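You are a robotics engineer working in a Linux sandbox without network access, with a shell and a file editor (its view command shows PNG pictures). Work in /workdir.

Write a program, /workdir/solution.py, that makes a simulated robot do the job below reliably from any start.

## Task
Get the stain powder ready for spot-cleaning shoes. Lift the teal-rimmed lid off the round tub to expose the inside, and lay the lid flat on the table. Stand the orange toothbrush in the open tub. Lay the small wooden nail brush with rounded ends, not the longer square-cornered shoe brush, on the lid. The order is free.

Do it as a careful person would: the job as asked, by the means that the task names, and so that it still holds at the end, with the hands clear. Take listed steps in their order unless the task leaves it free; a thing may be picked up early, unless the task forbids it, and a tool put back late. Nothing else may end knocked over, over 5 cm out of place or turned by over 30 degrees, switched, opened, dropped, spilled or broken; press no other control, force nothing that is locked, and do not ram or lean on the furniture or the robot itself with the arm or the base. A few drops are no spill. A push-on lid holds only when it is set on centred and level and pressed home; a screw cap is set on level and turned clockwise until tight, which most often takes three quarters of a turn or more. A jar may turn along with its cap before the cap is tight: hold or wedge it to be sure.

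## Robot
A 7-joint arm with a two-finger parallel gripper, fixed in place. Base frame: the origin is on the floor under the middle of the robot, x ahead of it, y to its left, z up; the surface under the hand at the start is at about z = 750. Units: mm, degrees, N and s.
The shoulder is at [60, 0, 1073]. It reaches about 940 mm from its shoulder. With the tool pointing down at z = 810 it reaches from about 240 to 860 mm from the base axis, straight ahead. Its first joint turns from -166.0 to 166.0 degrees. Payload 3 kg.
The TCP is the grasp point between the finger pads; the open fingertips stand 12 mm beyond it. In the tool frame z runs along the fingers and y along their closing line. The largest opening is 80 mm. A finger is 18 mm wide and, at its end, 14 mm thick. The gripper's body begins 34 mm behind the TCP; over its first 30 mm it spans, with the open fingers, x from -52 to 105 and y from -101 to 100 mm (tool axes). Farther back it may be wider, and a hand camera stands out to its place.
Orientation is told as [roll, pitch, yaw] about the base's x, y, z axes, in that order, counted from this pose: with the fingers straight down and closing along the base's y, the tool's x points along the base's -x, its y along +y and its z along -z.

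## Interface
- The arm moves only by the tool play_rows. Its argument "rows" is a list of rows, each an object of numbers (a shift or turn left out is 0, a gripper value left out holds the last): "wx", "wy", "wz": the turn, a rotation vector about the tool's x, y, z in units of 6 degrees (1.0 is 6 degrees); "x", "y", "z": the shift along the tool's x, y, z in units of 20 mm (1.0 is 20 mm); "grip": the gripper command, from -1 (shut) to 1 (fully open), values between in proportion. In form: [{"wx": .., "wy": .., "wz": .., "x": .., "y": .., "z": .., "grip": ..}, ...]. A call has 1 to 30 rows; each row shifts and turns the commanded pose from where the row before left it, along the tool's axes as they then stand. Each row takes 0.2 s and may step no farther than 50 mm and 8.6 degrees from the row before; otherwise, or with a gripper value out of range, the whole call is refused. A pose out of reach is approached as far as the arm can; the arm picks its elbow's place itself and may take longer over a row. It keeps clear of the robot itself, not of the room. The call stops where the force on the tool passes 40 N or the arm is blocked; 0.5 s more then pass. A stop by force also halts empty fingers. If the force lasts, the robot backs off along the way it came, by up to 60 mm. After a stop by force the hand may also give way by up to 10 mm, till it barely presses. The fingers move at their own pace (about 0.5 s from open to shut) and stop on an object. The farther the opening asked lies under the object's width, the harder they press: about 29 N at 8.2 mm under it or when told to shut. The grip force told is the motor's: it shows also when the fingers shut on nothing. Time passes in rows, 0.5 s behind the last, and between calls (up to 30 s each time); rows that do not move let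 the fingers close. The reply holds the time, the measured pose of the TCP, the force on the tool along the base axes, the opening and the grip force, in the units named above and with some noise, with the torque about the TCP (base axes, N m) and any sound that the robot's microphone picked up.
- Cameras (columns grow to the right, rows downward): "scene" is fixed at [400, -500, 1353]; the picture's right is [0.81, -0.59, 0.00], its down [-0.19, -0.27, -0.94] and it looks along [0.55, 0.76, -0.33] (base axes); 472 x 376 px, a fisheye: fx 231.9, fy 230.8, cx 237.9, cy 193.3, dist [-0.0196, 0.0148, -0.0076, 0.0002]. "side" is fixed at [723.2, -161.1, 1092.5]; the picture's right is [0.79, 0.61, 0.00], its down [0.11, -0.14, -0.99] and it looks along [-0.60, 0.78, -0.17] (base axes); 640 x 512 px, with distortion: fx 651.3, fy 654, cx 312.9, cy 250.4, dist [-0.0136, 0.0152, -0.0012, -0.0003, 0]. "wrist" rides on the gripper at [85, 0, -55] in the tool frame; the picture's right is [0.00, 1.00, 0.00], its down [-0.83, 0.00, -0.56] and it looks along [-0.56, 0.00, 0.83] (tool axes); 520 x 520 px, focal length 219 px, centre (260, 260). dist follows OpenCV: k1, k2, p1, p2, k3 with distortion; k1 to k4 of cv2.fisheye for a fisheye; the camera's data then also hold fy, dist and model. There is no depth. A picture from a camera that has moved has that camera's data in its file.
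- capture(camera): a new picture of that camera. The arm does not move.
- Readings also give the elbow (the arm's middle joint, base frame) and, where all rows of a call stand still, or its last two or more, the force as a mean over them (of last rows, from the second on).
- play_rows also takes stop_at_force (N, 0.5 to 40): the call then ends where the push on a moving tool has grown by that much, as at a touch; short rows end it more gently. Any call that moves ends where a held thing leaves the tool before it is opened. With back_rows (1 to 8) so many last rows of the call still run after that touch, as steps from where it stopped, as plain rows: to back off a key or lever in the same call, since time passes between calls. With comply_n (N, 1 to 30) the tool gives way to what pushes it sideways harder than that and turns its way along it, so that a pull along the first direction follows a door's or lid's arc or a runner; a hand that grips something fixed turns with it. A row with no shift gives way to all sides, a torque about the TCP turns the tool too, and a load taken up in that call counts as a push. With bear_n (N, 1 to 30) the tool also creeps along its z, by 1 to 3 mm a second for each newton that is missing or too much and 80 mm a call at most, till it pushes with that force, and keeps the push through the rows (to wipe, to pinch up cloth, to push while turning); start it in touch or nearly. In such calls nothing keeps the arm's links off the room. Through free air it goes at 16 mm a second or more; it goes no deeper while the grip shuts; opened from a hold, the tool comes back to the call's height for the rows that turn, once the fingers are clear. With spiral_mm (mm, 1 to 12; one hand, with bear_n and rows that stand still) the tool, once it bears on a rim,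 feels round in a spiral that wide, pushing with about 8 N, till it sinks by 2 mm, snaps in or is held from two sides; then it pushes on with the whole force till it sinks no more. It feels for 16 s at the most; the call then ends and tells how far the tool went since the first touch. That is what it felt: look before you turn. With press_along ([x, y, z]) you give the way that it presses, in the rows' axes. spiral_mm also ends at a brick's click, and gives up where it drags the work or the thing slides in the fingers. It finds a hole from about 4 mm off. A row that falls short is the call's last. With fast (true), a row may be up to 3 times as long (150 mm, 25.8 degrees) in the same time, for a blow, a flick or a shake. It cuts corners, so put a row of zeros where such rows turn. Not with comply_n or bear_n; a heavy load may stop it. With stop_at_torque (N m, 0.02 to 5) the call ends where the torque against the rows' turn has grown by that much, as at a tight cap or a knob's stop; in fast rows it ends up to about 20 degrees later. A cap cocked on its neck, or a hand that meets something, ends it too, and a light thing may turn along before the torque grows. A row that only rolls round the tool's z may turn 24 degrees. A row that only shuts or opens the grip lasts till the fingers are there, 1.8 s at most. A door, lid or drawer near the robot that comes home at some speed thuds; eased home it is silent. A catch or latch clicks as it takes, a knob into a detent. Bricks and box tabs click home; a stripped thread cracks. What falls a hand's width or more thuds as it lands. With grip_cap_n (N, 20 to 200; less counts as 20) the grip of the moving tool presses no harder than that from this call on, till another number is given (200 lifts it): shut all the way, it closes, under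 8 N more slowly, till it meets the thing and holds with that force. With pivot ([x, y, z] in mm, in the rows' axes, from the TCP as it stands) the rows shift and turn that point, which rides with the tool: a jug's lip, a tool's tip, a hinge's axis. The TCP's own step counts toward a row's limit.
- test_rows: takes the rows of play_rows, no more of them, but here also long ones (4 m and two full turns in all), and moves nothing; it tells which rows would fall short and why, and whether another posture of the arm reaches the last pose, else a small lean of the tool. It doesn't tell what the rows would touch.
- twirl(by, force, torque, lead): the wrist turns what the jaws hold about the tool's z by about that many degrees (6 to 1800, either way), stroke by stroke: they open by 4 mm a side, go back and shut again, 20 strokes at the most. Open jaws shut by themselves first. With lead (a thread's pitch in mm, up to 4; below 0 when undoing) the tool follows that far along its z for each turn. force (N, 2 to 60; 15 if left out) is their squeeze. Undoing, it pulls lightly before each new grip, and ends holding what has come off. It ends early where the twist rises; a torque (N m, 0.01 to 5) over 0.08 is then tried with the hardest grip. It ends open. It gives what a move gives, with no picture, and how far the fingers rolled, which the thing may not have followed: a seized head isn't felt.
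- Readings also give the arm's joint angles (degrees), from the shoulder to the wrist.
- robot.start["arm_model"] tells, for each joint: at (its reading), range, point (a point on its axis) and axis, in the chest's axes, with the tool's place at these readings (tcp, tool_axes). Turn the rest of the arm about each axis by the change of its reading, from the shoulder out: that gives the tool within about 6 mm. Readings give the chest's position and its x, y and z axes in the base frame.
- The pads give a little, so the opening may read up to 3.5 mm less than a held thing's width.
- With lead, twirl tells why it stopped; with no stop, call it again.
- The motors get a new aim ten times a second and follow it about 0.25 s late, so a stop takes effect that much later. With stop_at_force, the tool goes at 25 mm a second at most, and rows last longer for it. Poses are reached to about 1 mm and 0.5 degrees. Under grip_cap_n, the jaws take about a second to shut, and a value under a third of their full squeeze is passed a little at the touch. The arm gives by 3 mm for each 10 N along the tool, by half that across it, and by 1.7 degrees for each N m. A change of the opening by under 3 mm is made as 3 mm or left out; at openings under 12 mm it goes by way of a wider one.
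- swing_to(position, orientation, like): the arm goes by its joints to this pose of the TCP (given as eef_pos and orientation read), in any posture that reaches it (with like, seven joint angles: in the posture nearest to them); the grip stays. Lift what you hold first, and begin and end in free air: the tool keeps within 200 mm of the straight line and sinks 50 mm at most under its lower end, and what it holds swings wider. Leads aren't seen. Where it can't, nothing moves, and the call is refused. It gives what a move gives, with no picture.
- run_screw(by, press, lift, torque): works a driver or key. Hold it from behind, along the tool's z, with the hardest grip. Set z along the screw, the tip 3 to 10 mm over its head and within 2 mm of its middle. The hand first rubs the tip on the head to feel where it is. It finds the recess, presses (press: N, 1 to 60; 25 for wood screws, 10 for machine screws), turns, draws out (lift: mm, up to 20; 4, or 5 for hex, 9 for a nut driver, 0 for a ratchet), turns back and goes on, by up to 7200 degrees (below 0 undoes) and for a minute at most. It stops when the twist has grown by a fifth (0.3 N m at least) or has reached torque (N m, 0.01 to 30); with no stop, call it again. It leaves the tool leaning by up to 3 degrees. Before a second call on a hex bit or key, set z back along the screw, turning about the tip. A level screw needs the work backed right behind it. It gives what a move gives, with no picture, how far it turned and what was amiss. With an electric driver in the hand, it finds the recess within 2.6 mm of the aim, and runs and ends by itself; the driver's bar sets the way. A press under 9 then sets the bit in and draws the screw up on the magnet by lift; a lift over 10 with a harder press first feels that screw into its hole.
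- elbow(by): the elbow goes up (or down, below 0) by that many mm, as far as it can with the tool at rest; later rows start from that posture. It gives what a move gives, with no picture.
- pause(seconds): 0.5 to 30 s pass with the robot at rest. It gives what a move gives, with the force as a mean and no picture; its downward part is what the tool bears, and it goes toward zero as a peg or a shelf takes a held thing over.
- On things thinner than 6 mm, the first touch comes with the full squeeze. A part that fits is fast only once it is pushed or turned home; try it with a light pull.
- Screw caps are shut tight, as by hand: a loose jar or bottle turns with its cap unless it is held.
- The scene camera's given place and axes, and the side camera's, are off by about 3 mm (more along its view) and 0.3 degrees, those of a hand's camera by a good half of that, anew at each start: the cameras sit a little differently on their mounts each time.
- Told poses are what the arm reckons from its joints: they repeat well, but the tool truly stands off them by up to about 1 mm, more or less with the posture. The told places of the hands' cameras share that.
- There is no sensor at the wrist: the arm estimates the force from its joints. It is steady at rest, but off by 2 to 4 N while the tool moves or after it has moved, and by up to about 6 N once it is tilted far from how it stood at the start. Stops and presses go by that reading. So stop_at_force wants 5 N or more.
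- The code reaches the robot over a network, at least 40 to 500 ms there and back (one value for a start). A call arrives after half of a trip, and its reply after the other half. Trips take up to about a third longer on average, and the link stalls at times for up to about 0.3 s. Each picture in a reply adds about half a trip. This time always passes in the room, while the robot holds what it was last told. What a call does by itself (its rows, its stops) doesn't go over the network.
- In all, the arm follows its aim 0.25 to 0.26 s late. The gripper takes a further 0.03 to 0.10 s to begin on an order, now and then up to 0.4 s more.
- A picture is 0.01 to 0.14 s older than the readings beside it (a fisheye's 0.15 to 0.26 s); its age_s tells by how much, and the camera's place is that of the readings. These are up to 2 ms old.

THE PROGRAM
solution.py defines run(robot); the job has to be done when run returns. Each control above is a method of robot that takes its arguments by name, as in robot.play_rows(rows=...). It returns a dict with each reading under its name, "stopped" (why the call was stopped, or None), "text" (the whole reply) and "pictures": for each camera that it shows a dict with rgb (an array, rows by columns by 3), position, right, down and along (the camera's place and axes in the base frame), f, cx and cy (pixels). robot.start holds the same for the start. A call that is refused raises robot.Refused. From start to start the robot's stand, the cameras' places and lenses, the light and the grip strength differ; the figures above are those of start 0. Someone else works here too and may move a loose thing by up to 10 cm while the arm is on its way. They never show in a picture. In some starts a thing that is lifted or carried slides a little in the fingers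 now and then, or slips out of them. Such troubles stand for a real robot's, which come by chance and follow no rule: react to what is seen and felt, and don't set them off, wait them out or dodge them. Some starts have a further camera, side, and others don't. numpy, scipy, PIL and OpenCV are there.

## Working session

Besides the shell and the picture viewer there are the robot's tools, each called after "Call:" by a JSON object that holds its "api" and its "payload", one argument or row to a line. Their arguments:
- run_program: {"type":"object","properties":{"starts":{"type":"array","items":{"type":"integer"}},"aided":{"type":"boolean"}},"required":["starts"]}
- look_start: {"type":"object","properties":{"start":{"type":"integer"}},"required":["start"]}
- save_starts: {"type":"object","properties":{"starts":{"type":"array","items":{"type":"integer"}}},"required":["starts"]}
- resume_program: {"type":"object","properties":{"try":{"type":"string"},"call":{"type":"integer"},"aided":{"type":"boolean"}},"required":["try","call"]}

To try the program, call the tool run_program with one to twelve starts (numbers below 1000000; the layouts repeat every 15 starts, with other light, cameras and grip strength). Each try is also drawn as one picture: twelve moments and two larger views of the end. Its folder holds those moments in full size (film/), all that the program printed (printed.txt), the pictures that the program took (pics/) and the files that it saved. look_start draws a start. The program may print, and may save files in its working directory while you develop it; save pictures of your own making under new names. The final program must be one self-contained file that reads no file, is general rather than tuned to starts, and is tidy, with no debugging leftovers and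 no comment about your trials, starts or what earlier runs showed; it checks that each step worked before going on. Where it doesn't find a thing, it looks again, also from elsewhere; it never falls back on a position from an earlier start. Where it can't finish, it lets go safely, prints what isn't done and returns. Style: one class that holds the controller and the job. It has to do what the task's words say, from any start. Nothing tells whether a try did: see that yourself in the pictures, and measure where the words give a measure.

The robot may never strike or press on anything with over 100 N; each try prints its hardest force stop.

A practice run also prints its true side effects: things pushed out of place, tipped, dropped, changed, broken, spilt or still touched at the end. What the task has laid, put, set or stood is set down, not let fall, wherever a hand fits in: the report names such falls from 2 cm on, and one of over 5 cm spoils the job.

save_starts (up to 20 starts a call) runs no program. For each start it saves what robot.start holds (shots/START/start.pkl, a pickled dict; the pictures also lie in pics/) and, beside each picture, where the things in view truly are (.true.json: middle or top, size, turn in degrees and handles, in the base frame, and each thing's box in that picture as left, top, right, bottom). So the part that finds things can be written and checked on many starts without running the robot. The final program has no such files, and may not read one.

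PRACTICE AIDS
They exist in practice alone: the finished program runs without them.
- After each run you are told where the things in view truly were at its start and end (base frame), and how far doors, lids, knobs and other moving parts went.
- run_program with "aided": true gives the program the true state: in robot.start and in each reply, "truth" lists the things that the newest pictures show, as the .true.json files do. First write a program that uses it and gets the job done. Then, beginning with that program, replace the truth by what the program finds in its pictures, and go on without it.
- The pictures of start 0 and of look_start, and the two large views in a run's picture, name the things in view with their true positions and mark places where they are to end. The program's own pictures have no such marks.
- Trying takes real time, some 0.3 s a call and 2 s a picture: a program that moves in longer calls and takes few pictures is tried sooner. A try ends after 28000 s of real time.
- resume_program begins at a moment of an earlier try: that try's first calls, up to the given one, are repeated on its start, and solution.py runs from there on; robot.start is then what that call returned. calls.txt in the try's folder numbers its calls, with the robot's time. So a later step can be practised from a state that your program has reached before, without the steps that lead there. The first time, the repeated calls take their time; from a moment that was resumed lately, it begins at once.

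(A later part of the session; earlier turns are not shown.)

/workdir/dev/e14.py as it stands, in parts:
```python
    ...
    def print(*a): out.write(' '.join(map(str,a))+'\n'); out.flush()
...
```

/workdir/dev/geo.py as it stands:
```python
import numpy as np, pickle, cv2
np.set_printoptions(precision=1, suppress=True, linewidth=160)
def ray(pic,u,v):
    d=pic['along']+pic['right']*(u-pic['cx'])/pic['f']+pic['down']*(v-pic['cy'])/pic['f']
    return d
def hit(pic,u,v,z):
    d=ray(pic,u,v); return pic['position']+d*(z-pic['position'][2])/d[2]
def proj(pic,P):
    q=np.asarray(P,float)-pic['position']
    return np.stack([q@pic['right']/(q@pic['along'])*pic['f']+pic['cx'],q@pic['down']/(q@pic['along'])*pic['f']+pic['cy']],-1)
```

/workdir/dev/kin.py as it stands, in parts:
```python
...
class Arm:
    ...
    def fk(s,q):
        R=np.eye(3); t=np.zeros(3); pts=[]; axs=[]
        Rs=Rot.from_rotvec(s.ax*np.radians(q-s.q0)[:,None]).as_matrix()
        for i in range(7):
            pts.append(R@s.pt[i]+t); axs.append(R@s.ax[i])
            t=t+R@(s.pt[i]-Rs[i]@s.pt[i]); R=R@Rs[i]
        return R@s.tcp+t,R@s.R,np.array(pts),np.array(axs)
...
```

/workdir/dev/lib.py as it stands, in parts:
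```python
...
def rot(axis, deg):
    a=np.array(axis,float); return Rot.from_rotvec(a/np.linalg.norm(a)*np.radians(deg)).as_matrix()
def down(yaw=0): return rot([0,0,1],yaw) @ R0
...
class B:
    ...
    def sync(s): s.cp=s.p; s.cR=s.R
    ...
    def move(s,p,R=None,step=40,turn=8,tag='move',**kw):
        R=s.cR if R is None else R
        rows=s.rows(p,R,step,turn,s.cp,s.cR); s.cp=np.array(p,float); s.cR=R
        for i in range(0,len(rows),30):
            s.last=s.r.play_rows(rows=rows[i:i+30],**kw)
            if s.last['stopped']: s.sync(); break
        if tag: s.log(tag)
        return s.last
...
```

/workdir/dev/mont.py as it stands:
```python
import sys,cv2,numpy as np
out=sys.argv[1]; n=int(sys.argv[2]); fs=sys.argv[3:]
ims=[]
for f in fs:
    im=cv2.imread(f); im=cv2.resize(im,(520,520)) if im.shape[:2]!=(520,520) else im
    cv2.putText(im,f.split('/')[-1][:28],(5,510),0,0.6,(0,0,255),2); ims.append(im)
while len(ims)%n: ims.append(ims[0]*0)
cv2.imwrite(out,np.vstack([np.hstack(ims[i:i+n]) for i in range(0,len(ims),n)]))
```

View /workdir/runs/025_start5/film.png

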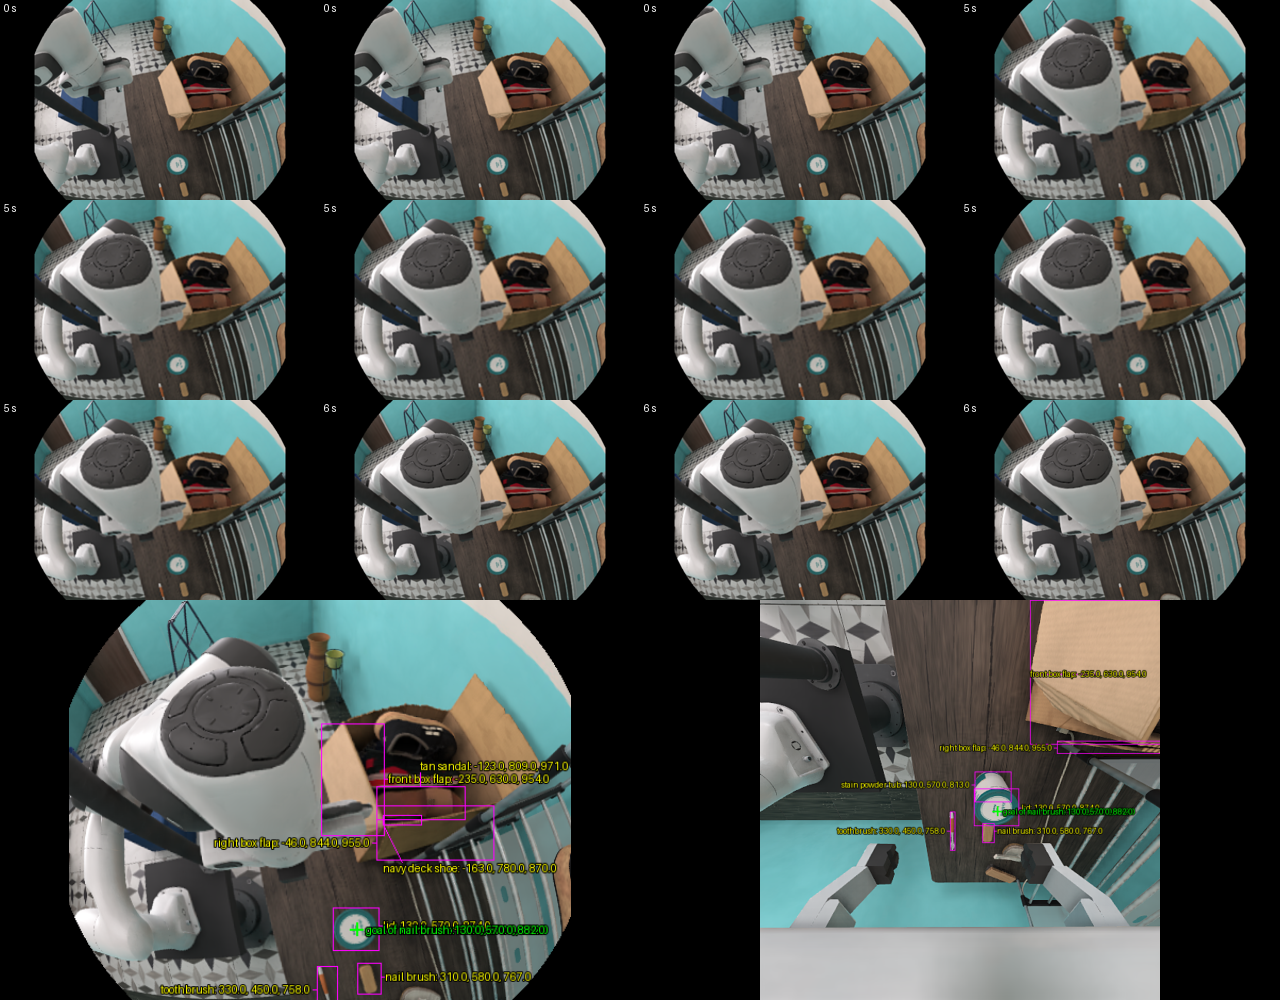

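```bash
cd /workdir; python - <<'EOF'
import pickle,sys
sys.path.insert(0,'dev')
from kin import *
for s in range(15):
    d=pickle.load(open(f'shots/{s}/start.pkl','rb'))
    a=Arm(d); P,Q,pts,ax=a.fk(np.array(d['joint angles']))
    print(s,'scene',np.array(d['pictures']['scene']['position']),'side',np.array(d['pictures']['side']['position']),'elbow',pts[3],'wrist',pts[5],'tcp',P)
print({k:v for k,v in d.items() if k not in('pictures','text')})
EOF
python dev/mont.py /tmp/m.png 3 shots/5/pics/*scene.png shots/5/pics/*side.png shots/5/pics/*wrist.png runs/025_start5/film/11_6s.png shots/8/pics/*scene.png shots/8/pics/*side.png
```

```text
0 scene [ 400. -500. 1353.] side [ 723.2 -161.1 1092.5] elbow [  40.   -53.5 1394.6] wrist [ 165.9  308.3 1307.8] tcp [ 194.8  391.8 1101. ]
1 scene [ 400.  650. 1353.] side [ 818.8  -72.7 1248. ] elbow [   6.    -8.5 1395. ] wrist [  40.1  382.7 1399.6] tcp [  51.1  470.4 1192.7]
2 scene [ 400. -500. 1513.] side [ 683.5  -91.1 1279.2] elbow [  -5.   -49.4 1389.1] wrist [  35.3  336.1 1325.3] tcp [  48.6  422.6 1118.1]
3 scene [ 400. -500. 1353.] side [ 744.1 -145.  1090. ] elbow [  48.9  -23.7 1398.4] wrist [ 201.2  329.  1316.8] tcp [ 236.1  409.9 1109.9]
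4 scene [ 400.  650. 1513.] side [ 494.8 -280.6 1261.6] elbow [  12.1  -53.5 1391.6] wrist [ 242.9  264.1 1401.8] tcp [ 294.4  335.3 1194.8]
5 scene [  50.  500. 1513.] side [ 773.7 -538.8 1148.5] elbow [ -77.7  -98.1 1352.3] wrist [-153.7  283.9 1403.4] tcp [-162.7  372.  1196.7]
6 scene [  50. -500. 1513.] side [ 609.3 -249.6 1172.9] elbow [ -81.4  -62.3 1360.7] wrist [ 253.8  138.6 1398.9] tcp [ 329.6  183.4 1191.9]
7 scene [ 220. -650. 1513.] side [ 475.6 -332.6 1297.5] elbow [  25.9  -10.4 1397.6] wrist [ 387.2  143.6 1402.5] tcp [ 467.9  177.6 1195.4]
8 scene [ 400.  650. 1513.] side [ 632.  -531.4 1439.1] elbow [  16.9   54.2 1392. ] wrist [-142.1  404.1 1310.8] tcp [-177.2  484.3 1103.6]
9 scene [ 400. -500. 1353.] side [-541.6  281.2 1256.9] elbow [  37.3  -78.5 1389.1] wrist [ -54.4  303.3 1397.7] tcp [ -72.6  389.8 1190.9]
10 scene [ 400. -500. 1513.] side [-486.8  170.9 1216. ] elbow [ -33.8  -19.9 1385. ] wrist [ -34.6  372.8 1389.5] tcp [ -29.4  460.8 1182.5]
11 scene [ 400.  650. 1513.] side [ 583.  -217.1 1135.7] elbow [  21.3  -19.3 1396.7] wrist [  70.5  368.1 1355.3] tcp [  83.7  455.2 1148.4]
12 scene [ 400. -650. 1513.] side [ 614.2 -211.5 1171.3] elbow [ -73.9  -94.5 1355.2] wrist [-163.1  285.  1402.5] tcp [-174.4  372.2 1195.5]
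13 scene [ 400.  500. 1513.] side [-583.2  250.7 1098.1] elbow [ -10.     1.6 1392.1] wrist [ -69.5  382.7 1318.4] tcp [ -78.9  469.7 1111.1]
14 scene [ 400. -500. 1513.] side [ 714.3  -63.3 1277.4] elbow [  28.6  -64.2 1391.7] wrist [  86.4  313.8 1301.8] tcp [ 101.2  400.1 1094.6]
{'stopped': None, 'time_s': 0.0, 'eef_pos': [101.2, 400.3, 1095.3], 'orientation': [0.0, 0.0, 0.0], 'wrist_force': [0.0, 0.0, 0.0], 'wrist_torque': [0.0, 0.0, 0.0], 'gripper_width': 80.0, 'finger_force': 0.0, 'joint angles': [74.2, -26.9, 9.0, 142.0, 4.5, 64.8, 80.3], 'elbow': [27.9, -64.1, 1391.9], 'chest position': [0.1, 0.0, 1073.0], 'chest axes': [[1.0, 0.0, 0.0], [0.0, 1.0, 0.0], [0.0, 0.0, 1.0]], 'arm_model': {'at': [74.16, -26.95, 9.03, 141.97, 4.49, 64.78, 80.29], 'range': [[-164.0, 164.0], [-99.0, 99.0], [-164.0, 164.0], [6.0, 174.0], [-164.0, 164.0], [-33.0, 179.0], [-209.0, 119.0]], 'point': [[60.0, 0.0, 0.0], [60.0, 0.0, 0.0], [20.9, -137.8, 281.7], [28.3, -64.4, 318.6], [86.3, 313.7, 229.3], [86.3, 313.7, 229.3], [101.2, 400.4, 122.2]], 'axis': [[0.0, 0.0, 1.0], [-0.962, 0.273, 0.0], [-0.1237, -0.436, 0.8914], [-0.9883, 0.135, -0.0711], [0.1524, 0.8916, -0.4264], [-0.9857, 0.1684, -0.0003], [0.0002, -0.0003, -1.0]], 'slides': [False, False, False, False, False, False, False], 'tcp': [101.2, 400.3, 22.2], 'tool_axes': [[-1.0, -0.0003, -0.0002], [-0.0003, 1.0, -0.0003], [0.0002, -0.0003, -1.0]]}}
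```

View /tmp/m.png

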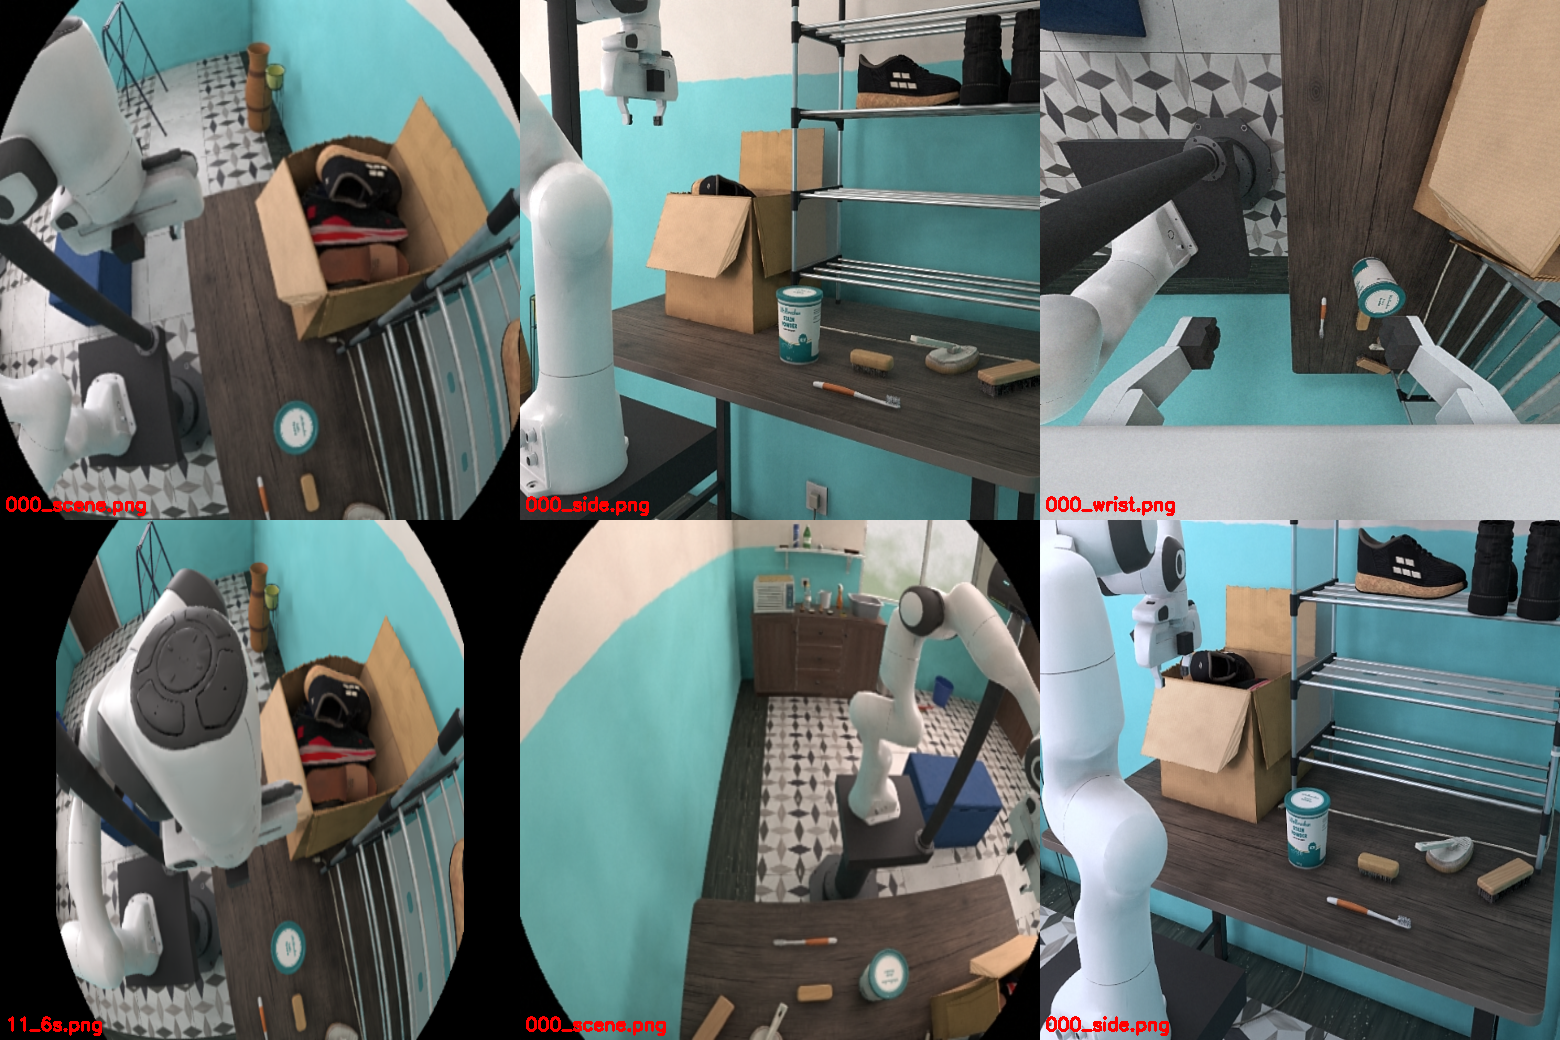

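```bash
cd /workdir; cat > dev/e18.py <<'EOF'
def run(robot):
    b=B(robot)
    out=open('log.txt','w')
    def log(*a): out.write(' '.join(map(str,a))+'\n'); out.flush()
    R=down(0)@rot([0,1,0],34)
    def test(tag,way,step=4000,turn=720):
        rows=[]; p,Ra=b.p,b.R
        for q,Rq in way:
            rows+=b.rows(q,Rq,step,turn,p,Ra); p,Ra=np.array(q,float),Rq
        r=robot.test_rows(rows=rows); log(tag,r['text'],[k for k in r])
        return 'would fall short' not in r or not r['would fall short']
    p=b.p; Z=np.array([0,0,1.])
    for h in (40,80,120,160):
        test('up %d'%h,[(p+Z*h,b.R),([200,450,p[2]+h],b.R),([270,470,1110],R)])
    def st(tag):
        l=b.last; log(tag,l['time_s'],l['eef_pos'],l['orientation'],l['joint angles'],l['elbow'],l['stopped'],[x for x in l['text'].split('\n') if 'short' in x or 'row' in x])
    b.move(p+Z*100,b.R,tag=None); st('up'); b.sync()
    try:
        b.last=robot.swing_to(position=[270,470,1110],orientation=[0,34,0],like=[55,0,5,105,30,90,55]); b.sync(); st('swing')
    except robot.Refused as e:
        log('refused',e)
        b.move([200,450,b.p[2]],down(0),tag=None); st('across'); b.sync()
        b.move([270,470,1110],R,tag=None); st('tilt'); b.sync()
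EOF
cat dev/lib.py dev/e18.py > solution.py
```

```text
(no output)
```

Call:
{"api": "run_program", "payload": {
  "starts": [5,12]
}}

```text
start 5: the program ran to its end; ended at 6 s after 8 calls; force stops 0; side effects: none; picture: runs/026_start5/film.png
truly, at the start (base frame, mm): stain powder tub middle [130.0, 570.0, 813.0], turned 0.0 degrees; toothbrush middle [330.0, 450.0, 758.0], turned 0.0 degrees; nail brush middle [310.0, 580.0, 767.0], turned 0.0 degrees; lid middle [130.0, 570.0, 874.0], turned 0.0 degrees; front box flap middle [-235.0, 630.0, 954.0], turned to 0.1 degrees (shut -245.0, open 0.0)
truly, at the end (base frame, mm): stain powder tub middle [130.0, 570.0, 813.0], turned 0.0 degrees; toothbrush middle [330.0, 450.0, 758.0], turned 0.0 degrees; nail brush middle [310.0, 580.0, 767.0], turned 0.0 degrees; lid middle [130.0, 570.0, 874.0], turned 0.0 degrees; front box flap middle [-235.0, 630.0, 954.0], turned to 0.1 degrees (shut -245.0, open 0.0)
truly, parts that move: front box flap turns from -245 (shut) to 0 (open) degrees: 0.1 at the start, 0.1 to 0.1 on the way, 0.1 at the end

start 12: the program ran to its end; ended at 5 s after 8 calls; force stops 0; side effects: none; picture: runs/026_start12/film.png
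truly, at the start (base frame, mm): stain powder tub middle [130.0, 570.0, 813.0], turned 0.0 degrees; toothbrush middle [330.0, 450.0, 758.0], turned 0.0 degrees; nail brush middle [310.0, 580.0, 767.0], turned 0.0 degrees; lid middle [130.0, 570.0, 874.0], turned 0.0 degrees; front box flap middle [-235.0, 630.0, 954.0], turned to 0.1 degrees (shut -245.0, open 0.0)
truly, at the end (base frame, mm): stain powder tub middle [130.0, 570.0, 813.0], turned 0.0 degrees; toothbrush middle [330.0, 450.0, 758.0], turned 0.0 degrees; nail brush middle [310.0, 580.0, 767.0], turned 0.0 degrees; lid middle [130.0, 570.0, 874.0], turned 0.0 degrees; front box flap middle [-235.0, 630.0, 954.0], turned to 0.1 degrees (shut -245.0, open 0.0)
truly, parts that move: front box flap turns from -245 (shut) to 0 (open) degrees: 0.1 at the start, 0.1 to 0.1 on the way, 0.1 at the end
```

```bash
cd /workdir; cat runs/026_start5/log.txt; cat runs/026_start12/log.txt
```

```text
up 40 would fall short: row 2, 3 (row 2: the arm would meet the robot's body; short by 290.0 mm and 0.0 degrees; another posture of the arm reaches the last pose) ['stopped', 'text', 'would fall short', 'pictures']
up 80 would fall short: row 1, 2, 3 (row 1: the arm would meet the robot's body; short by 45.0 mm and 0.0 degrees; another posture of the arm reaches the last pose) ['stopped', 'text', 'would fall short', 'pictures']
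up 120 would fall short: row 1, 2, 3 (row 1: the arm would meet the robot's body; short by 85.0 mm and 0.0 degrees; another posture of the arm reaches the last pose) ['stopped', 'text', 'would fall short', 'pictures']
up 160 would fall short: row 1, 2, 3 (row 1: the arm would meet the robot's body; short by 125.0 mm and 0.0 degrees; another posture of the arm reaches the last pose) ['stopped', 'text', 'would fall short', 'pictures']
up 2.0 [-163.1, 371.6, 1232.4] [0.1, 0.1, 0.0] [56.0, -38.4, 46.5, 117.0, 26.9, 91.3, 96.2] [-74.1, -92.0, 1356.2] None ["out of reach, approached as far as the arm can: row 2 (row 2: the arm would meet the robot's body; short by 31.0 mm and 0.0 degrees)"]
refused it found no way there; nothing moved
across 5.1 [-77.8, 389.9, 1231.9] [0.1, 0.2, 0.0] [-2.8, -85.5, 41.8, 113.8, 61.1, 130.5, 50.6] [-247.1, 69.9, 1159.0] None ["out of reach, approached as far as the arm can: row 3 (row 3: the arm would meet the robot's body; short by 25.0 mm and 0.0 degrees)"]
tilt 6.1 [-78.3, 389.7, 1232.1] [0.1, 0.1, 0.0] [-2.8, -85.5, 41.8, 113.7, 61.0, 130.5, 50.6] [-247.1, 69.9, 1159.0] None ["out of reach, approached as far as the arm can: row 1 (row 1: the arm would meet the robot's body; short by 38.0 mm and 3.0 degrees)"]
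up 40 would fall short: row 2, 3 (row 2: the arm would meet the robot's body; short by 285.0 mm and 0.0 degrees; another posture of the arm reaches the last pose) ['stopped', 'text', 'would fall short', 'pictures']
up 80 would fall short: row 1, 2, 3 (row 1: the arm would meet the robot's body; short by 40.0 mm and 0.0 degrees; another posture of the arm reaches the last pose) ['stopped', 'text', 'would fall short', 'pictures']
up 120 would fall short: row 1, 2, 3 (row 1: the arm would meet the robot's body; short by 80.0 mm and 0.0 degrees; another posture of the arm reaches the last pose) ['stopped', 'text', 'would fall short', 'pictures']
up 160 would fall short: row 1, 2, 3 (row 1: the arm would meet the robot's body; short by 120.0 mm and 0.0 degrees; another posture of the arm reaches the last pose) ['stopped', 'text', 'would fall short', 'pictures']
up 1.3 [-174.4, 371.8, 1234.6] [0.0, 0.0, 0.0] [56.8, -36.9, 47.3, 115.6, 26.2, 91.3, 98.4] [-69.8, -88.1, 1359.0] None ["out of reach, approached as far as the arm can: row 2 (row 2: the arm would meet the robot's body; short by 28.0 mm and 0.0 degrees)"]
refused it found no way there; nothing moved
across 4.2 [-71.7, 393.5, 1234.0] [0.0, 0.1, 0.0] [-5.0, -85.9, 41.3, 112.9, 61.6, 131.6, 49.2] [-245.2, 81.1, 1158.0] None ["out of reach, approached as far as the arm can: row 3 (row 3: the arm would meet the robot's body; short by 10.0 mm and 0.0 degrees)"]
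tilt 5.0 [-72.1, 393.3, 1234.2] [0.0, 0.0, 0.0] [-5.0, -85.9, 41.3, 112.9, 61.5, 131.5, 49.4] [-245.0, 81.0, 1156.9] None ["out of reach, approached as far as the arm can: row 1 (row 1: the arm would meet the robot's body; short by 37.0 mm and 3.0 degrees)"]
```

```bash
cd /workdir; python dev/mont.py /tmp/m.png 3 shots/12/pics/*scene.png shots/1/pics/*scene.png shots/4/pics/*scene.png shots/6/pics/*scene.png shots/7/pics/*scene.png shots/13/pics/*scene.png
```

```text
(no output)
```

View /tmp/m.png

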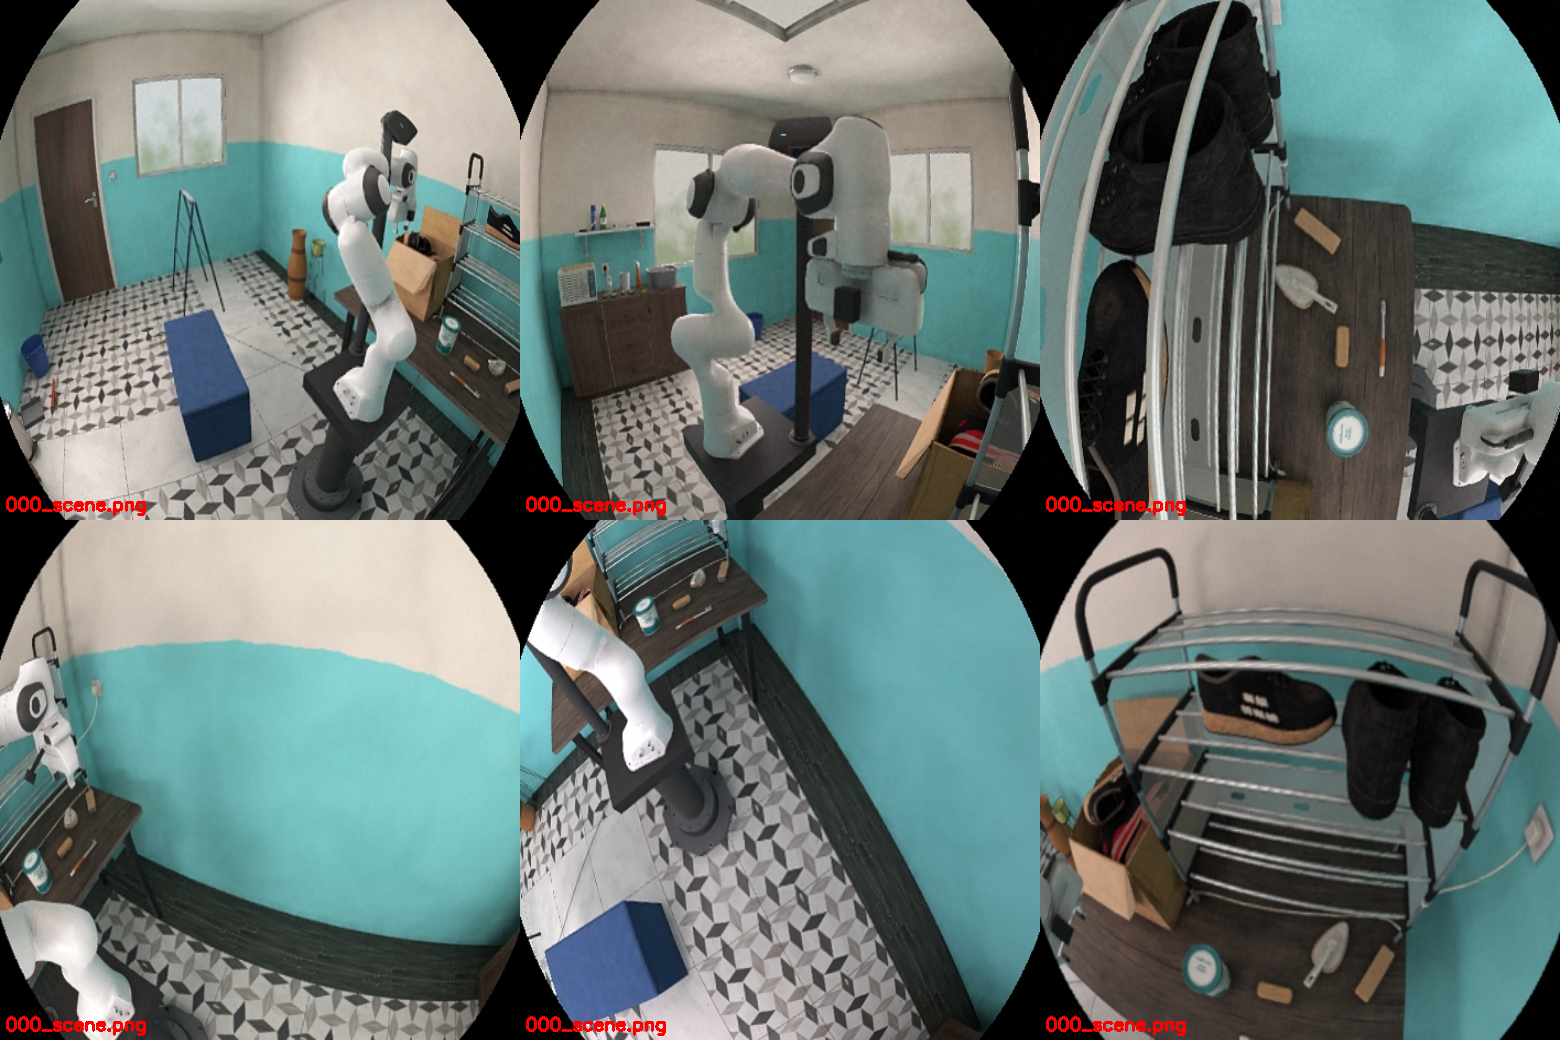

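```bash
cd /workdir; python - <<'EOF'
import pickle,sys
sys.path.insert(0,'dev')
from geo import *
d=pickle.load(open('shots/5/start.pkl','rb')); p=d['pictures']['wrist']
print(p['position'],hit(p,165,160,740))
for uv in [(0,240),(80,200)]:
    for z in (1000,1100,1150): print(uv,z,hit(p,*uv,z))
p=pickle.load(open('runs/024_start8/my_08_survey_wrist.pkl','rb'))[0]
print(hit(p,105,58,740))
EOF
python dev/mont.py /tmp/m.png 3 shots/12/pics/*wrist.png shots/8/pics/*wrist.png shots/9/pics/*wrist.png shots/10/pics/*wrist.png shots/13/pics/*wrist.png shots/12/pics/*side.png
```

```text
[-246.3  371.9 1251. ] [-160.2  168.4  740. ]
(0, 240) 1000 [-107.9   34.3 1000. ]
(0, 240) 1100 [-163.   168.8 1100. ]
(0, 240) 1150 [-190.6  236.  1150. ]
(80, 200) 1000 [-160.9  162.5 1000. ]
(80, 200) 1100 [-194.9  245.9 1100. ]
(80, 200) 1150 [-211.9  287.6 1150. ]
[-178.7  165.7  740. ]
```

View /tmp/m.png

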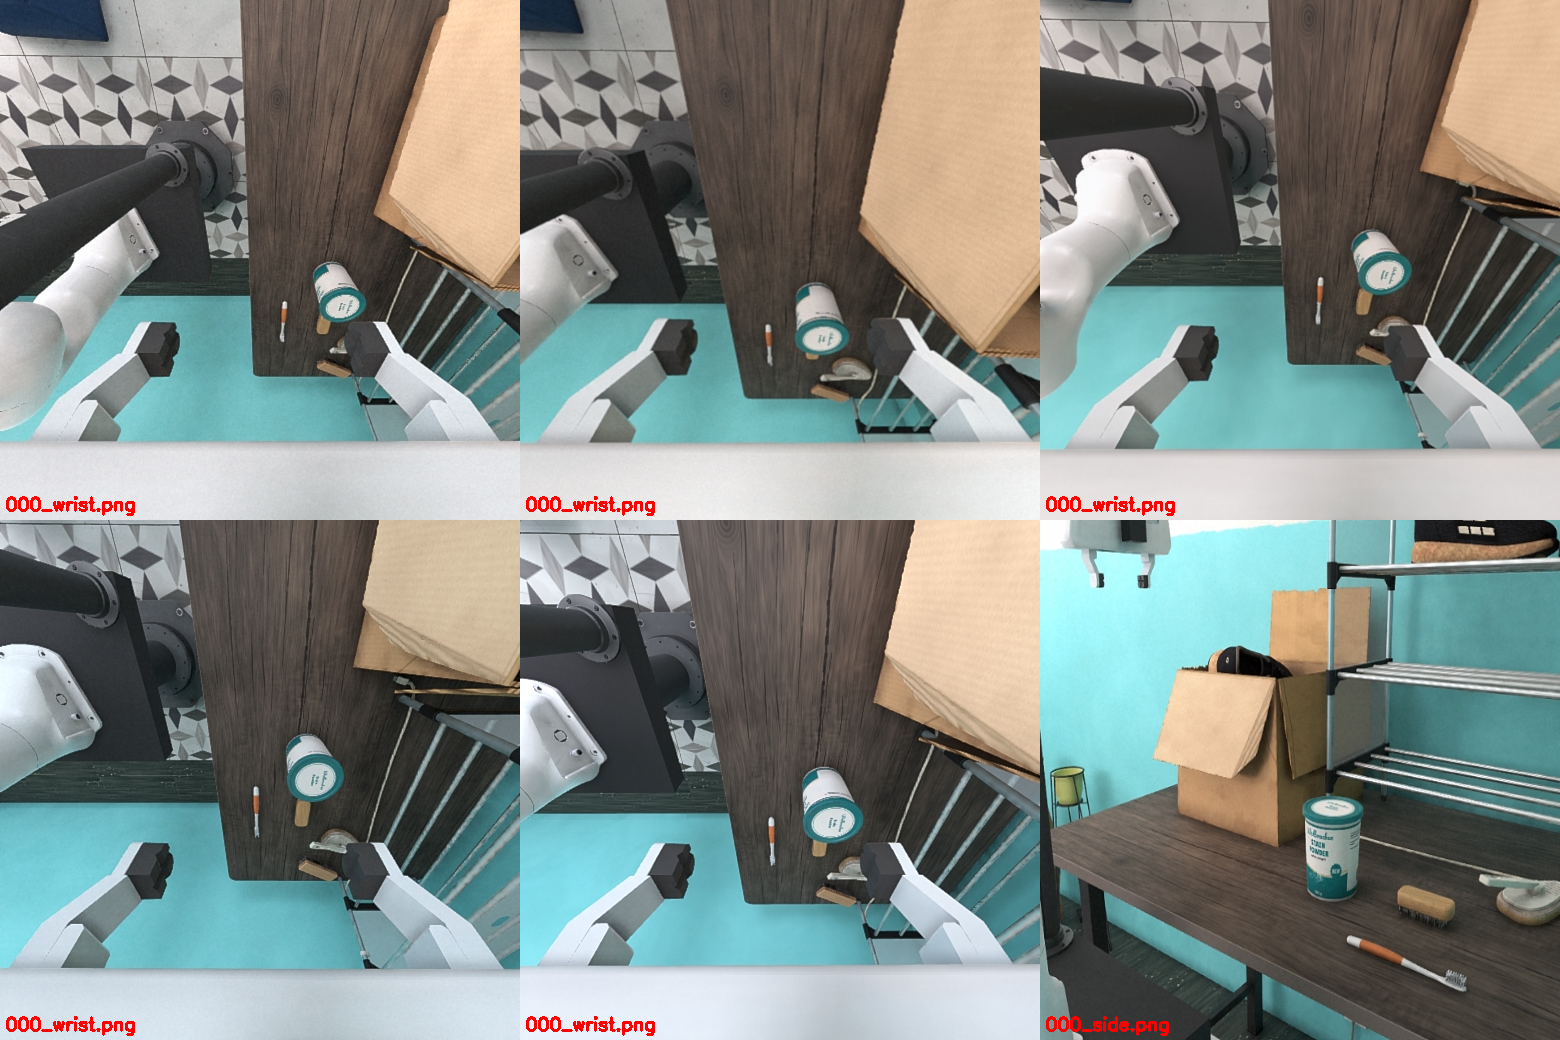

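```bash
cd /workdir; cat > dev/e18.py <<'EOF'
def run(robot):
    b=B(robot)
    out=open('log.txt','w')
    def log(*a): out.write(' '.join(map(str,a))+'\n'); out.flush()
    R=down(0)@rot([0,1,0],34)
    def test(tag,way,step=4000,turn=720):
        rows=[]; p,Ra=b.p,b.R
        for q,Rq in way:
            rows+=b.rows(q,Rq,step,turn,p,Ra); p,Ra=np.array(q,float),Rq
        r=robot.test_rows(rows=rows); log(tag,r['text'][:150])
    def st(tag):
        l=b.last; log(tag,l['time_s'],l['eef_pos'],l['orientation'],l['joint angles'],l['elbow'],l['stopped'],[x for x in l['text'].split('\n') if 'short' in x or 'row' in x])
    p=b.p; z=p[2]
    for yaw in (0,45,90):
      for x in (-320,-380):
        for y,xi in ((0,-60),(0,0),(30,-40),(-40,-40)):
            test((yaw,x,y,xi),[([x,p[1]-40,z],down(yaw/2)),([x,y,z],down(yaw)),([xi,y,z],down(yaw)),([60,130,z],down(0)),([270,470,1110],R)])
    b.move([-330,330,z],down(0),tag=None); st('left'); b.sync()
    b.move([-330,30,z],down(45),tag=None); st('back'); b.sync()
    m=robot.start['arm_model']
    for ph in (160,140,120,90,60):
        a=np.radians(ph); P=[60+124*np.cos(a),124*np.sin(a),1211]
        try:
            b.last=robot.swing_to(position=P,orientation=[0,0,ph-60],like=[ph,-80,0,150,0,110,60]); b.sync(); st('tuck%d'%ph); break
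        except robot.Refused as e: log('refused',ph,e)
    try:
        b.last=robot.swing_to(position=[270,470,1110],orientation=[0,34,0],like=[55,0,5,105,30,90,55]); b.sync(); st('swing')
    except robot.Refused as e:
        log('refused',e)
EOF
cat dev/lib.py dev/e18.py > solution.py
```

```text
(no output)
```

Call:
{"api": "run_program", "payload": {
  "starts": [5],
  "aided": true
}}

```text
start 5: the program ran to its end; ended at 17 s after 28 calls; force stops 0; side effects: none; picture: runs/027_start5/film.png
truly, at the start (base frame, mm): stain powder tub middle [130.0, 570.0, 813.0], turned 0.0 degrees; toothbrush middle [330.0, 450.0, 758.0], turned 0.0 degrees; nail brush middle [310.0, 580.0, 767.0], turned 0.0 degrees; lid middle [130.0, 570.0, 874.0], turned 0.0 degrees; front box flap middle [-235.0, 630.0, 954.0], turned to 0.1 degrees (shut -245.0, open 0.0)
truly, at the end (base frame, mm): stain powder tub middle [130.0, 570.0, 813.0], turned 0.0 degrees; toothbrush middle [330.0, 450.0, 758.0], turned 0.0 degrees; nail brush middle [310.0, 580.0, 767.0], turned 0.0 degrees; lid middle [130.0, 570.0, 874.0], turned 0.0 degrees; scrubber handle middle [421.0, 661.0, 803.0], turned to 14.9 degrees (shut 0.0, open 80.0); shoe rack middle [331.0, 896.0, 1148.0], turned 0.0 degrees
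truly, parts that move: front box flap turns from -245 (shut) to 0 (open) degrees: 0.1 at the start, 0.1 to 0.1 on the way, 0.1 at the end; scrubber handle turns from 0 (shut) to 80 (open) degrees: 14.9 at the start, 14.9 to 14.9 on the way, 14.9 at the end
```

```bash
cd /workdir; cat runs/027_start5/log.txt
```

```text
(0, -320, 0, -60) every row is in reach
(0, -320, 0, 0) every row is in reach
(0, -320, 30, -40) every row is in reach
(0, -320, -40, -40) would fall short: row 3 (row 3: joint 2, 7 at its end (1 is at the shoulder); short by 24.0 mm and 0.0 degrees; another posture of the arm reaches the
(0, -380, 0, -60) every row is in reach
(0, -380, 0, 0) every row is in reach
(0, -380, 30, -40) every row is in reach
(0, -380, -40, -40) would fall short: row 2, 3 (row 2: joint 2, 7 at its end (1 is at the shoulder); short by 31.0 mm and 0.0 degrees; another posture of the arm reaches 
(45, -320, 0, -60) every row is in reach
(45, -320, 0, 0) every row is in reach
(45, -320, 30, -40) every row is in reach
(45, -320, -40, -40) every row is in reach
(45, -380, 0, -60) every row is in reach
(45, -380, 0, 0) every row is in reach
(45, -380, 30, -40) every row is in reach
(45, -380, -40, -40) every row is in reach
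(90, -320, 0, -60) every row is in reach
(90, -320, 0, 0) every row is in reach
(90, -320, 30, -40) every row is in reach
(90, -320, -40, -40) every row is in reach
(90, -380, 0, -60) every row is in reach
(90, -380, 0, 0) every row is in reach
(90, -380, 30, -40) every row is in reach
(90, -380, -40, -40) every row is in reach
left 7.7 [-330.4, 330.6, 1196.8] [0.1, -0.1, -0.1] [49.8, -41.5, 66.7, 108.0, 37.4, 91.0, 110.8] [-117.0, -91.8, 1331.1] None []
back 10.2 [-328.9, 29.0, 1196.3] [0.1, 0.3, 45.2] [96.3, -62.0, 48.3, 126.6, 42.5, 100.9, 88.7] [27.0, -259.0, 1269.9] None []
tuck160 12.9 [-56.6, 42.5, 1210.7] [0.1, 0.2, 100.2] [153.6, -80.1, 1.9, 150.0, 2.2, 110.1, 54.5] [324.9, -133.9, 1209.0] None []
swing 16.9 [270.1, 469.9, 1109.9] [0.1, 34.1, 0.2] [55.8, 3.8, -0.5, 108.5, 27.5, 88.8, 49.4] [119.0, 85.0, 1383.0] None []
```

Call:
{"api": "save_starts", "payload": {
  "starts": [1000,1001,1002,1003,1004,1005,1006,1007,1008,1009,1010,1011,1012,1013,1014,1015,1016,1017,1018,1019]
}}

```text
shots/1000: start.pkl, pics/000_scene.true.json, pics/000_wrist.true.json, pics/000_side.true.json
shots/1001: start.pkl, pics/000_scene.true.json, pics/000_wrist.true.json, pics/000_side.true.json
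shots/1002: start.pkl, pics/000_scene.true.json, pics/000_wrist.true.json, pics/000_side.true.json
shots/1003: start.pkl, pics/000_scene.true.json, pics/000_wrist.true.json, pics/000_side.true.json
shots/1004: start.pkl, pics/000_scene.true.json, pics/000_wrist.true.json, pics/000_side.true.json
shots/1005: start.pkl, pics/000_scene.true.json, pics/000_wrist.true.json, pics/000_side.true.json
shots/1006: start.pkl, pics/000_scene.true.json, pics/000_wrist.true.json, pics/000_side.true.json
shots/1007: start.pkl, pics/000_scene.true.json, pics/000_wrist.true.json, pics/000_side.true.json
shots/1008: start.pkl, pics/000_scene.true.json, pics/000_wrist.true.json, pics/000_side.true.json
shots/1009: start.pkl, pics/000_scene.true.json, pics/000_wrist.true.json, pics/000_side.true.json
shots/1010: start.pkl, pics/000_scene.true.json, pics/000_wrist.true.json, pics/000_side.true.json
shots/1011: start.pkl, pics/000_scene.true.json, pics/000_wrist.true.json, pics/000_side.true.json
shots/1012: start.pkl, pics/000_scene.true.json, pics/000_wrist.true.json, pics/000_side.true.json
shots/1013: start.pkl, pics/000_scene.true.json, pics/000_wrist.true.json, pics/000_side.true.json
shots/1014: start.pkl, pics/000_scene.true.json, pics/000_wrist.true.json, pics/000_side.true.json
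shots/1015: start.pkl, pics/000_scene.true.json, pics/000_wrist.true.json, pics/000_side.true.json
shots/1016: start.pkl, pics/000_scene.true.json, pics/000_wrist.true.json, pics/000_side.true.json
shots/1017: start.pkl, pics/000_scene.true.json, pics/000_wrist.true.json, pics/000_side.true.json
shots/1018: start.pkl, pics/000_scene.true.json, pics/000_wrist.true.json, pics/000_side.true.json
shots/1019: start.pkl, pics/000_scene.true.json, pics/000_wrist.true.json, pics/000_side.true.json
```

```bash
cd /workdir; cat start0/pics/000_side.json | head -c 1500; echo; ls shots/1000 shots/1000/pics; python - <<'EOF'
import pickle
p,t,l=pickle.load(open('runs/024_start8/my_08_survey_wrist.pkl','rb'))
print({k:v for k,v in p.items() if k!='rgb'})
for x in (t if isinstance(t,list) else t['things']): print(x)
EOF
```

```text
{"position": [723.2, -161.1, 1092.5], "right": [0.7911, 0.6117, 0.0], "down": [0.1052, -0.136, -0.9851], "along": [-0.6026, 0.7793, -0.172], "f": 651.3, "cx": 312.9, "cy": 250.4, "fy": 654.0, "dist": [-0.0136, 0.0152, -0.0012, -0.0003, 0], "model": "radial", "age_s": 0.026}
shots/1000:
pics
start.pkl

shots/1000/pics:
000_scene.json
000_scene.png
000_scene.true.json
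000_side.json
000_side.png
000_side.true.json
000_wrist.json
000_wrist.png
000_wrist.true.json
{'position': array([ 229.5,  483.2, 1188.8]), 'right': array([-4.4e-03,  1.0e+00,  7.0e-04]), 'down': array([1.    , 0.0044, 0.005 ]), 'along': array([ 5.e-03,  8.e-04, -1.e+00]), 'f': 219.0, 'cx': 260.0, 'cy': 260.0, 'age_s': 0.086}
{'name': 'stain powder tub', 'centre': [127.0, 571.0, 813.0], 'size': [104.0, 104.0, 125.0], 'yaw': 3.0, 'tilt': 0, 'foot_top_z': [750.0, 875.0]}
{'name': 'toothbrush', 'centre': [330.0, 450.0, 758.0], 'size': [190.0, 15.0, 17.0], 'yaw': 0.0, 'tilt': 0, 'foot_top_z': [750.0, 767.0], 'handles': [[292.0, 450.0, 754.0]]}
{'name': 'nail brush', 'centre': [310.0, 580.0, 767.0], 'size': [95.0, 36.0, 34.0], 'yaw': 0.0, 'tilt': 0, 'foot_top_z': [750.0, 784.0]}
{'name': 'lid', 'centre': [2.0, 453.0, 755.0], 'size': [112.0, 112.0, 10.0], 'yaw': 3.0, 'tilt': 0, 'foot_top_z': [750.0, 759.0]}
{'name': 'scrubber handle', 'centre': [421.0, 661.0, 803.0], 'handles': [[419.0, 657.0, 804.0]], 'moves': 'turns', 'axis': [-0.89, 0.45, 0.0], 'pivot': [453.0, 724.0, 783.0], 'now': 14.9, 'shut_open': [0.0, 80.0]}
{'name': 'shoe rack', 'centre': [331.0, 896.0, 1148.0], 'size': [677.0, 297.0, 796.0], 'yaw': 0.0, 'tilt': 0, 'foot_top_z': [750.0, 1546.0]}
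{'name': 'white scrubber', 'centre': [455.0, 728.0, 778.0], 'size': [130.0, 73.0, 19.0], 'yaw': 63.0, 'tilt': 0, 'foot_top_z': [768.0, 787.0]}
```

```bash
cd /workdir; python - <<'EOF'
import cv2,numpy as np
ims=[cv2.resize(cv2.imread(f'shots/{s}/pics/000_wrist.png'),(312,312),interpolation=cv2.INTER_AREA) for s in range(1000,1020)]
cv2.imwrite('/tmp/m.png',np.vstack([np.hstack(ims[i:i+5]) for i in range(0,20,5)]))
EOF
python - <<'EOF'
import pickle,glob,sys
sys.path.insert(0,'/workdir/dev')
from geo import *
np.set_printoptions(precision=2)
def things(t): return {x['name']:x for x in (t if isinstance(t,list) else t['things'])}
for f in sorted(glob.glob('/workdir/runs/02[14]_start*/my_00_survey_wrist.pkl')):
    p,t,l=pickle.load(open(f,'rb')); T=things(t); im=cv2.GaussianBlur(p['rgb'],(0,0),0.8).astype(float)
    def at(P):
        u,v=proj(p,P); return im[int(round(v)),int(round(u))]
    L=np.array(T['lid']['centre'])+[0,0,5]; tb=np.array(T['toothbrush']['centre']); n=np.array(T['nail brush']['centre'])
    hand=np.median(im[480:510,100:420].reshape(-1,3),0)
    def hsv(c):
        h=cv2.cvtColor((c/hand*hand.mean()/255).astype(np.float32).reshape(1,1,3),cv2.COLOR_RGB2HSV)[0,0]; return '%3d %.2f %.2f'%(h[0],h[1],h[2])
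    print(f.split('/')[-2],'hand',hand.astype(int),'teal',hsv(at(L+[0,-47,0])),'|label',hsv(at(L+[-25,-15,0])),'|orange',hsv(at(tb+[-30,0,0])),'|wood',hsv(at(n+[0,0,17])),'|table',hsv(at(np.r_[L[:2]+[-100,-120],750])),'|butt',hsv(at(tb+[-83,0,0])))
EOF
```

```text
021_start1 hand [238 230 226] teal 181 0.43 0.51 |label  73 0.02 0.92 |orange  23 0.62 0.58 |wood  35 0.44 0.61 |table  31 0.16 0.36 |butt 152 0.04 0.74
021_start2 hand [229 225 231] teal 183 0.53 0.45 |label  56 0.02 0.84 |orange  22 0.65 0.62 |wood  35 0.44 0.60 |table  21 0.20 0.33 |butt 106 0.04 0.76
021_start3 hand [235 225 226] teal 182 0.54 0.50 |label  60 0.02 0.90 |orange  22 0.64 0.61 |wood  35 0.44 0.62 |table  21 0.17 0.34 |butt 140 0.02 0.76
021_start4 hand [254 251 254] teal 182 0.52 0.45 |label 359 0.02 1.00 |orange  20 0.65 0.69 |wood  32 0.44 0.67 |table  23 0.18 0.39 |butt  23 0.02 0.85
021_start5 hand [179 186 189] teal 180 0.45 0.39 |label  23 0.08 0.74 |orange  19 0.62 0.55 |wood  31 0.47 0.57 |table  17 0.26 0.24 |butt  35 0.05 0.63
021_start6 hand [234 216 207] teal 180 0.52 0.44 |label  48 0.02 0.86 |orange  21 0.66 0.63 |wood  34 0.45 0.60 |table  22 0.20 0.32 |butt  66 0.02 0.74
024_start10 hand [255 255 255] teal 183 0.57 0.55 |label 179 0.02 1.00 |orange  23 0.60 0.69 |wood  38 0.39 0.68 |table  29 0.10 0.38 |butt 188 0.06 0.89
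024_start11 hand [202 195 193] teal 179 0.52 0.37 |label  70 0.03 0.76 |orange  21 0.57 0.52 |wood  34 0.47 0.52 |table  25 0.17 0.30 |butt  54 0.02 0.63
024_start13 hand [226 231 240] teal 180 0.55 0.50 |label  57 0.02 0.94 |orange  22 0.63 0.63 |wood  34 0.43 0.63 |table  25 0.15 0.37 |butt 138 0.03 0.80
024_start14 hand [215 212 221] teal 179 0.59 0.36 |label  59 0.03 0.82 |orange  21 0.62 0.60 |wood  33 0.46 0.54 |table  29 0.17 0.31 |butt  80 0.03 0.79
024_start15 hand [240 228 225] teal 181 0.54 0.46 |label  44 0.03 0.92 |orange  22 0.63 0.67 |wood  35 0.45 0.60 |table  27 0.20 0.34 |butt  62 0.02 0.85
024_start7 hand [236 228 233] teal 182 0.44 0.52 |label  72 0.02 0.92 |orange  22 0.62 0.58 |wood  35 0.44 0.60 |table  23 0.17 0.35 |butt 155 0.04 0.75
024_start8 hand [237 234 233] teal 178 0.55 0.39 |label  42 0.02 0.84 |orange  21 0.64 0.63 |wood  34 0.44 0.59 |table  23 0.18 0.33 |butt 107 0.02 0.77
024_start9 hand [235 228 227] teal 180 0.54 0.46 |label  79 0.03 0.90 |orange  22 0.65 0.63 |wood  35 0.44 0.64 |table  24 0.19 0.34 |butt  82 0.03 0.77
```

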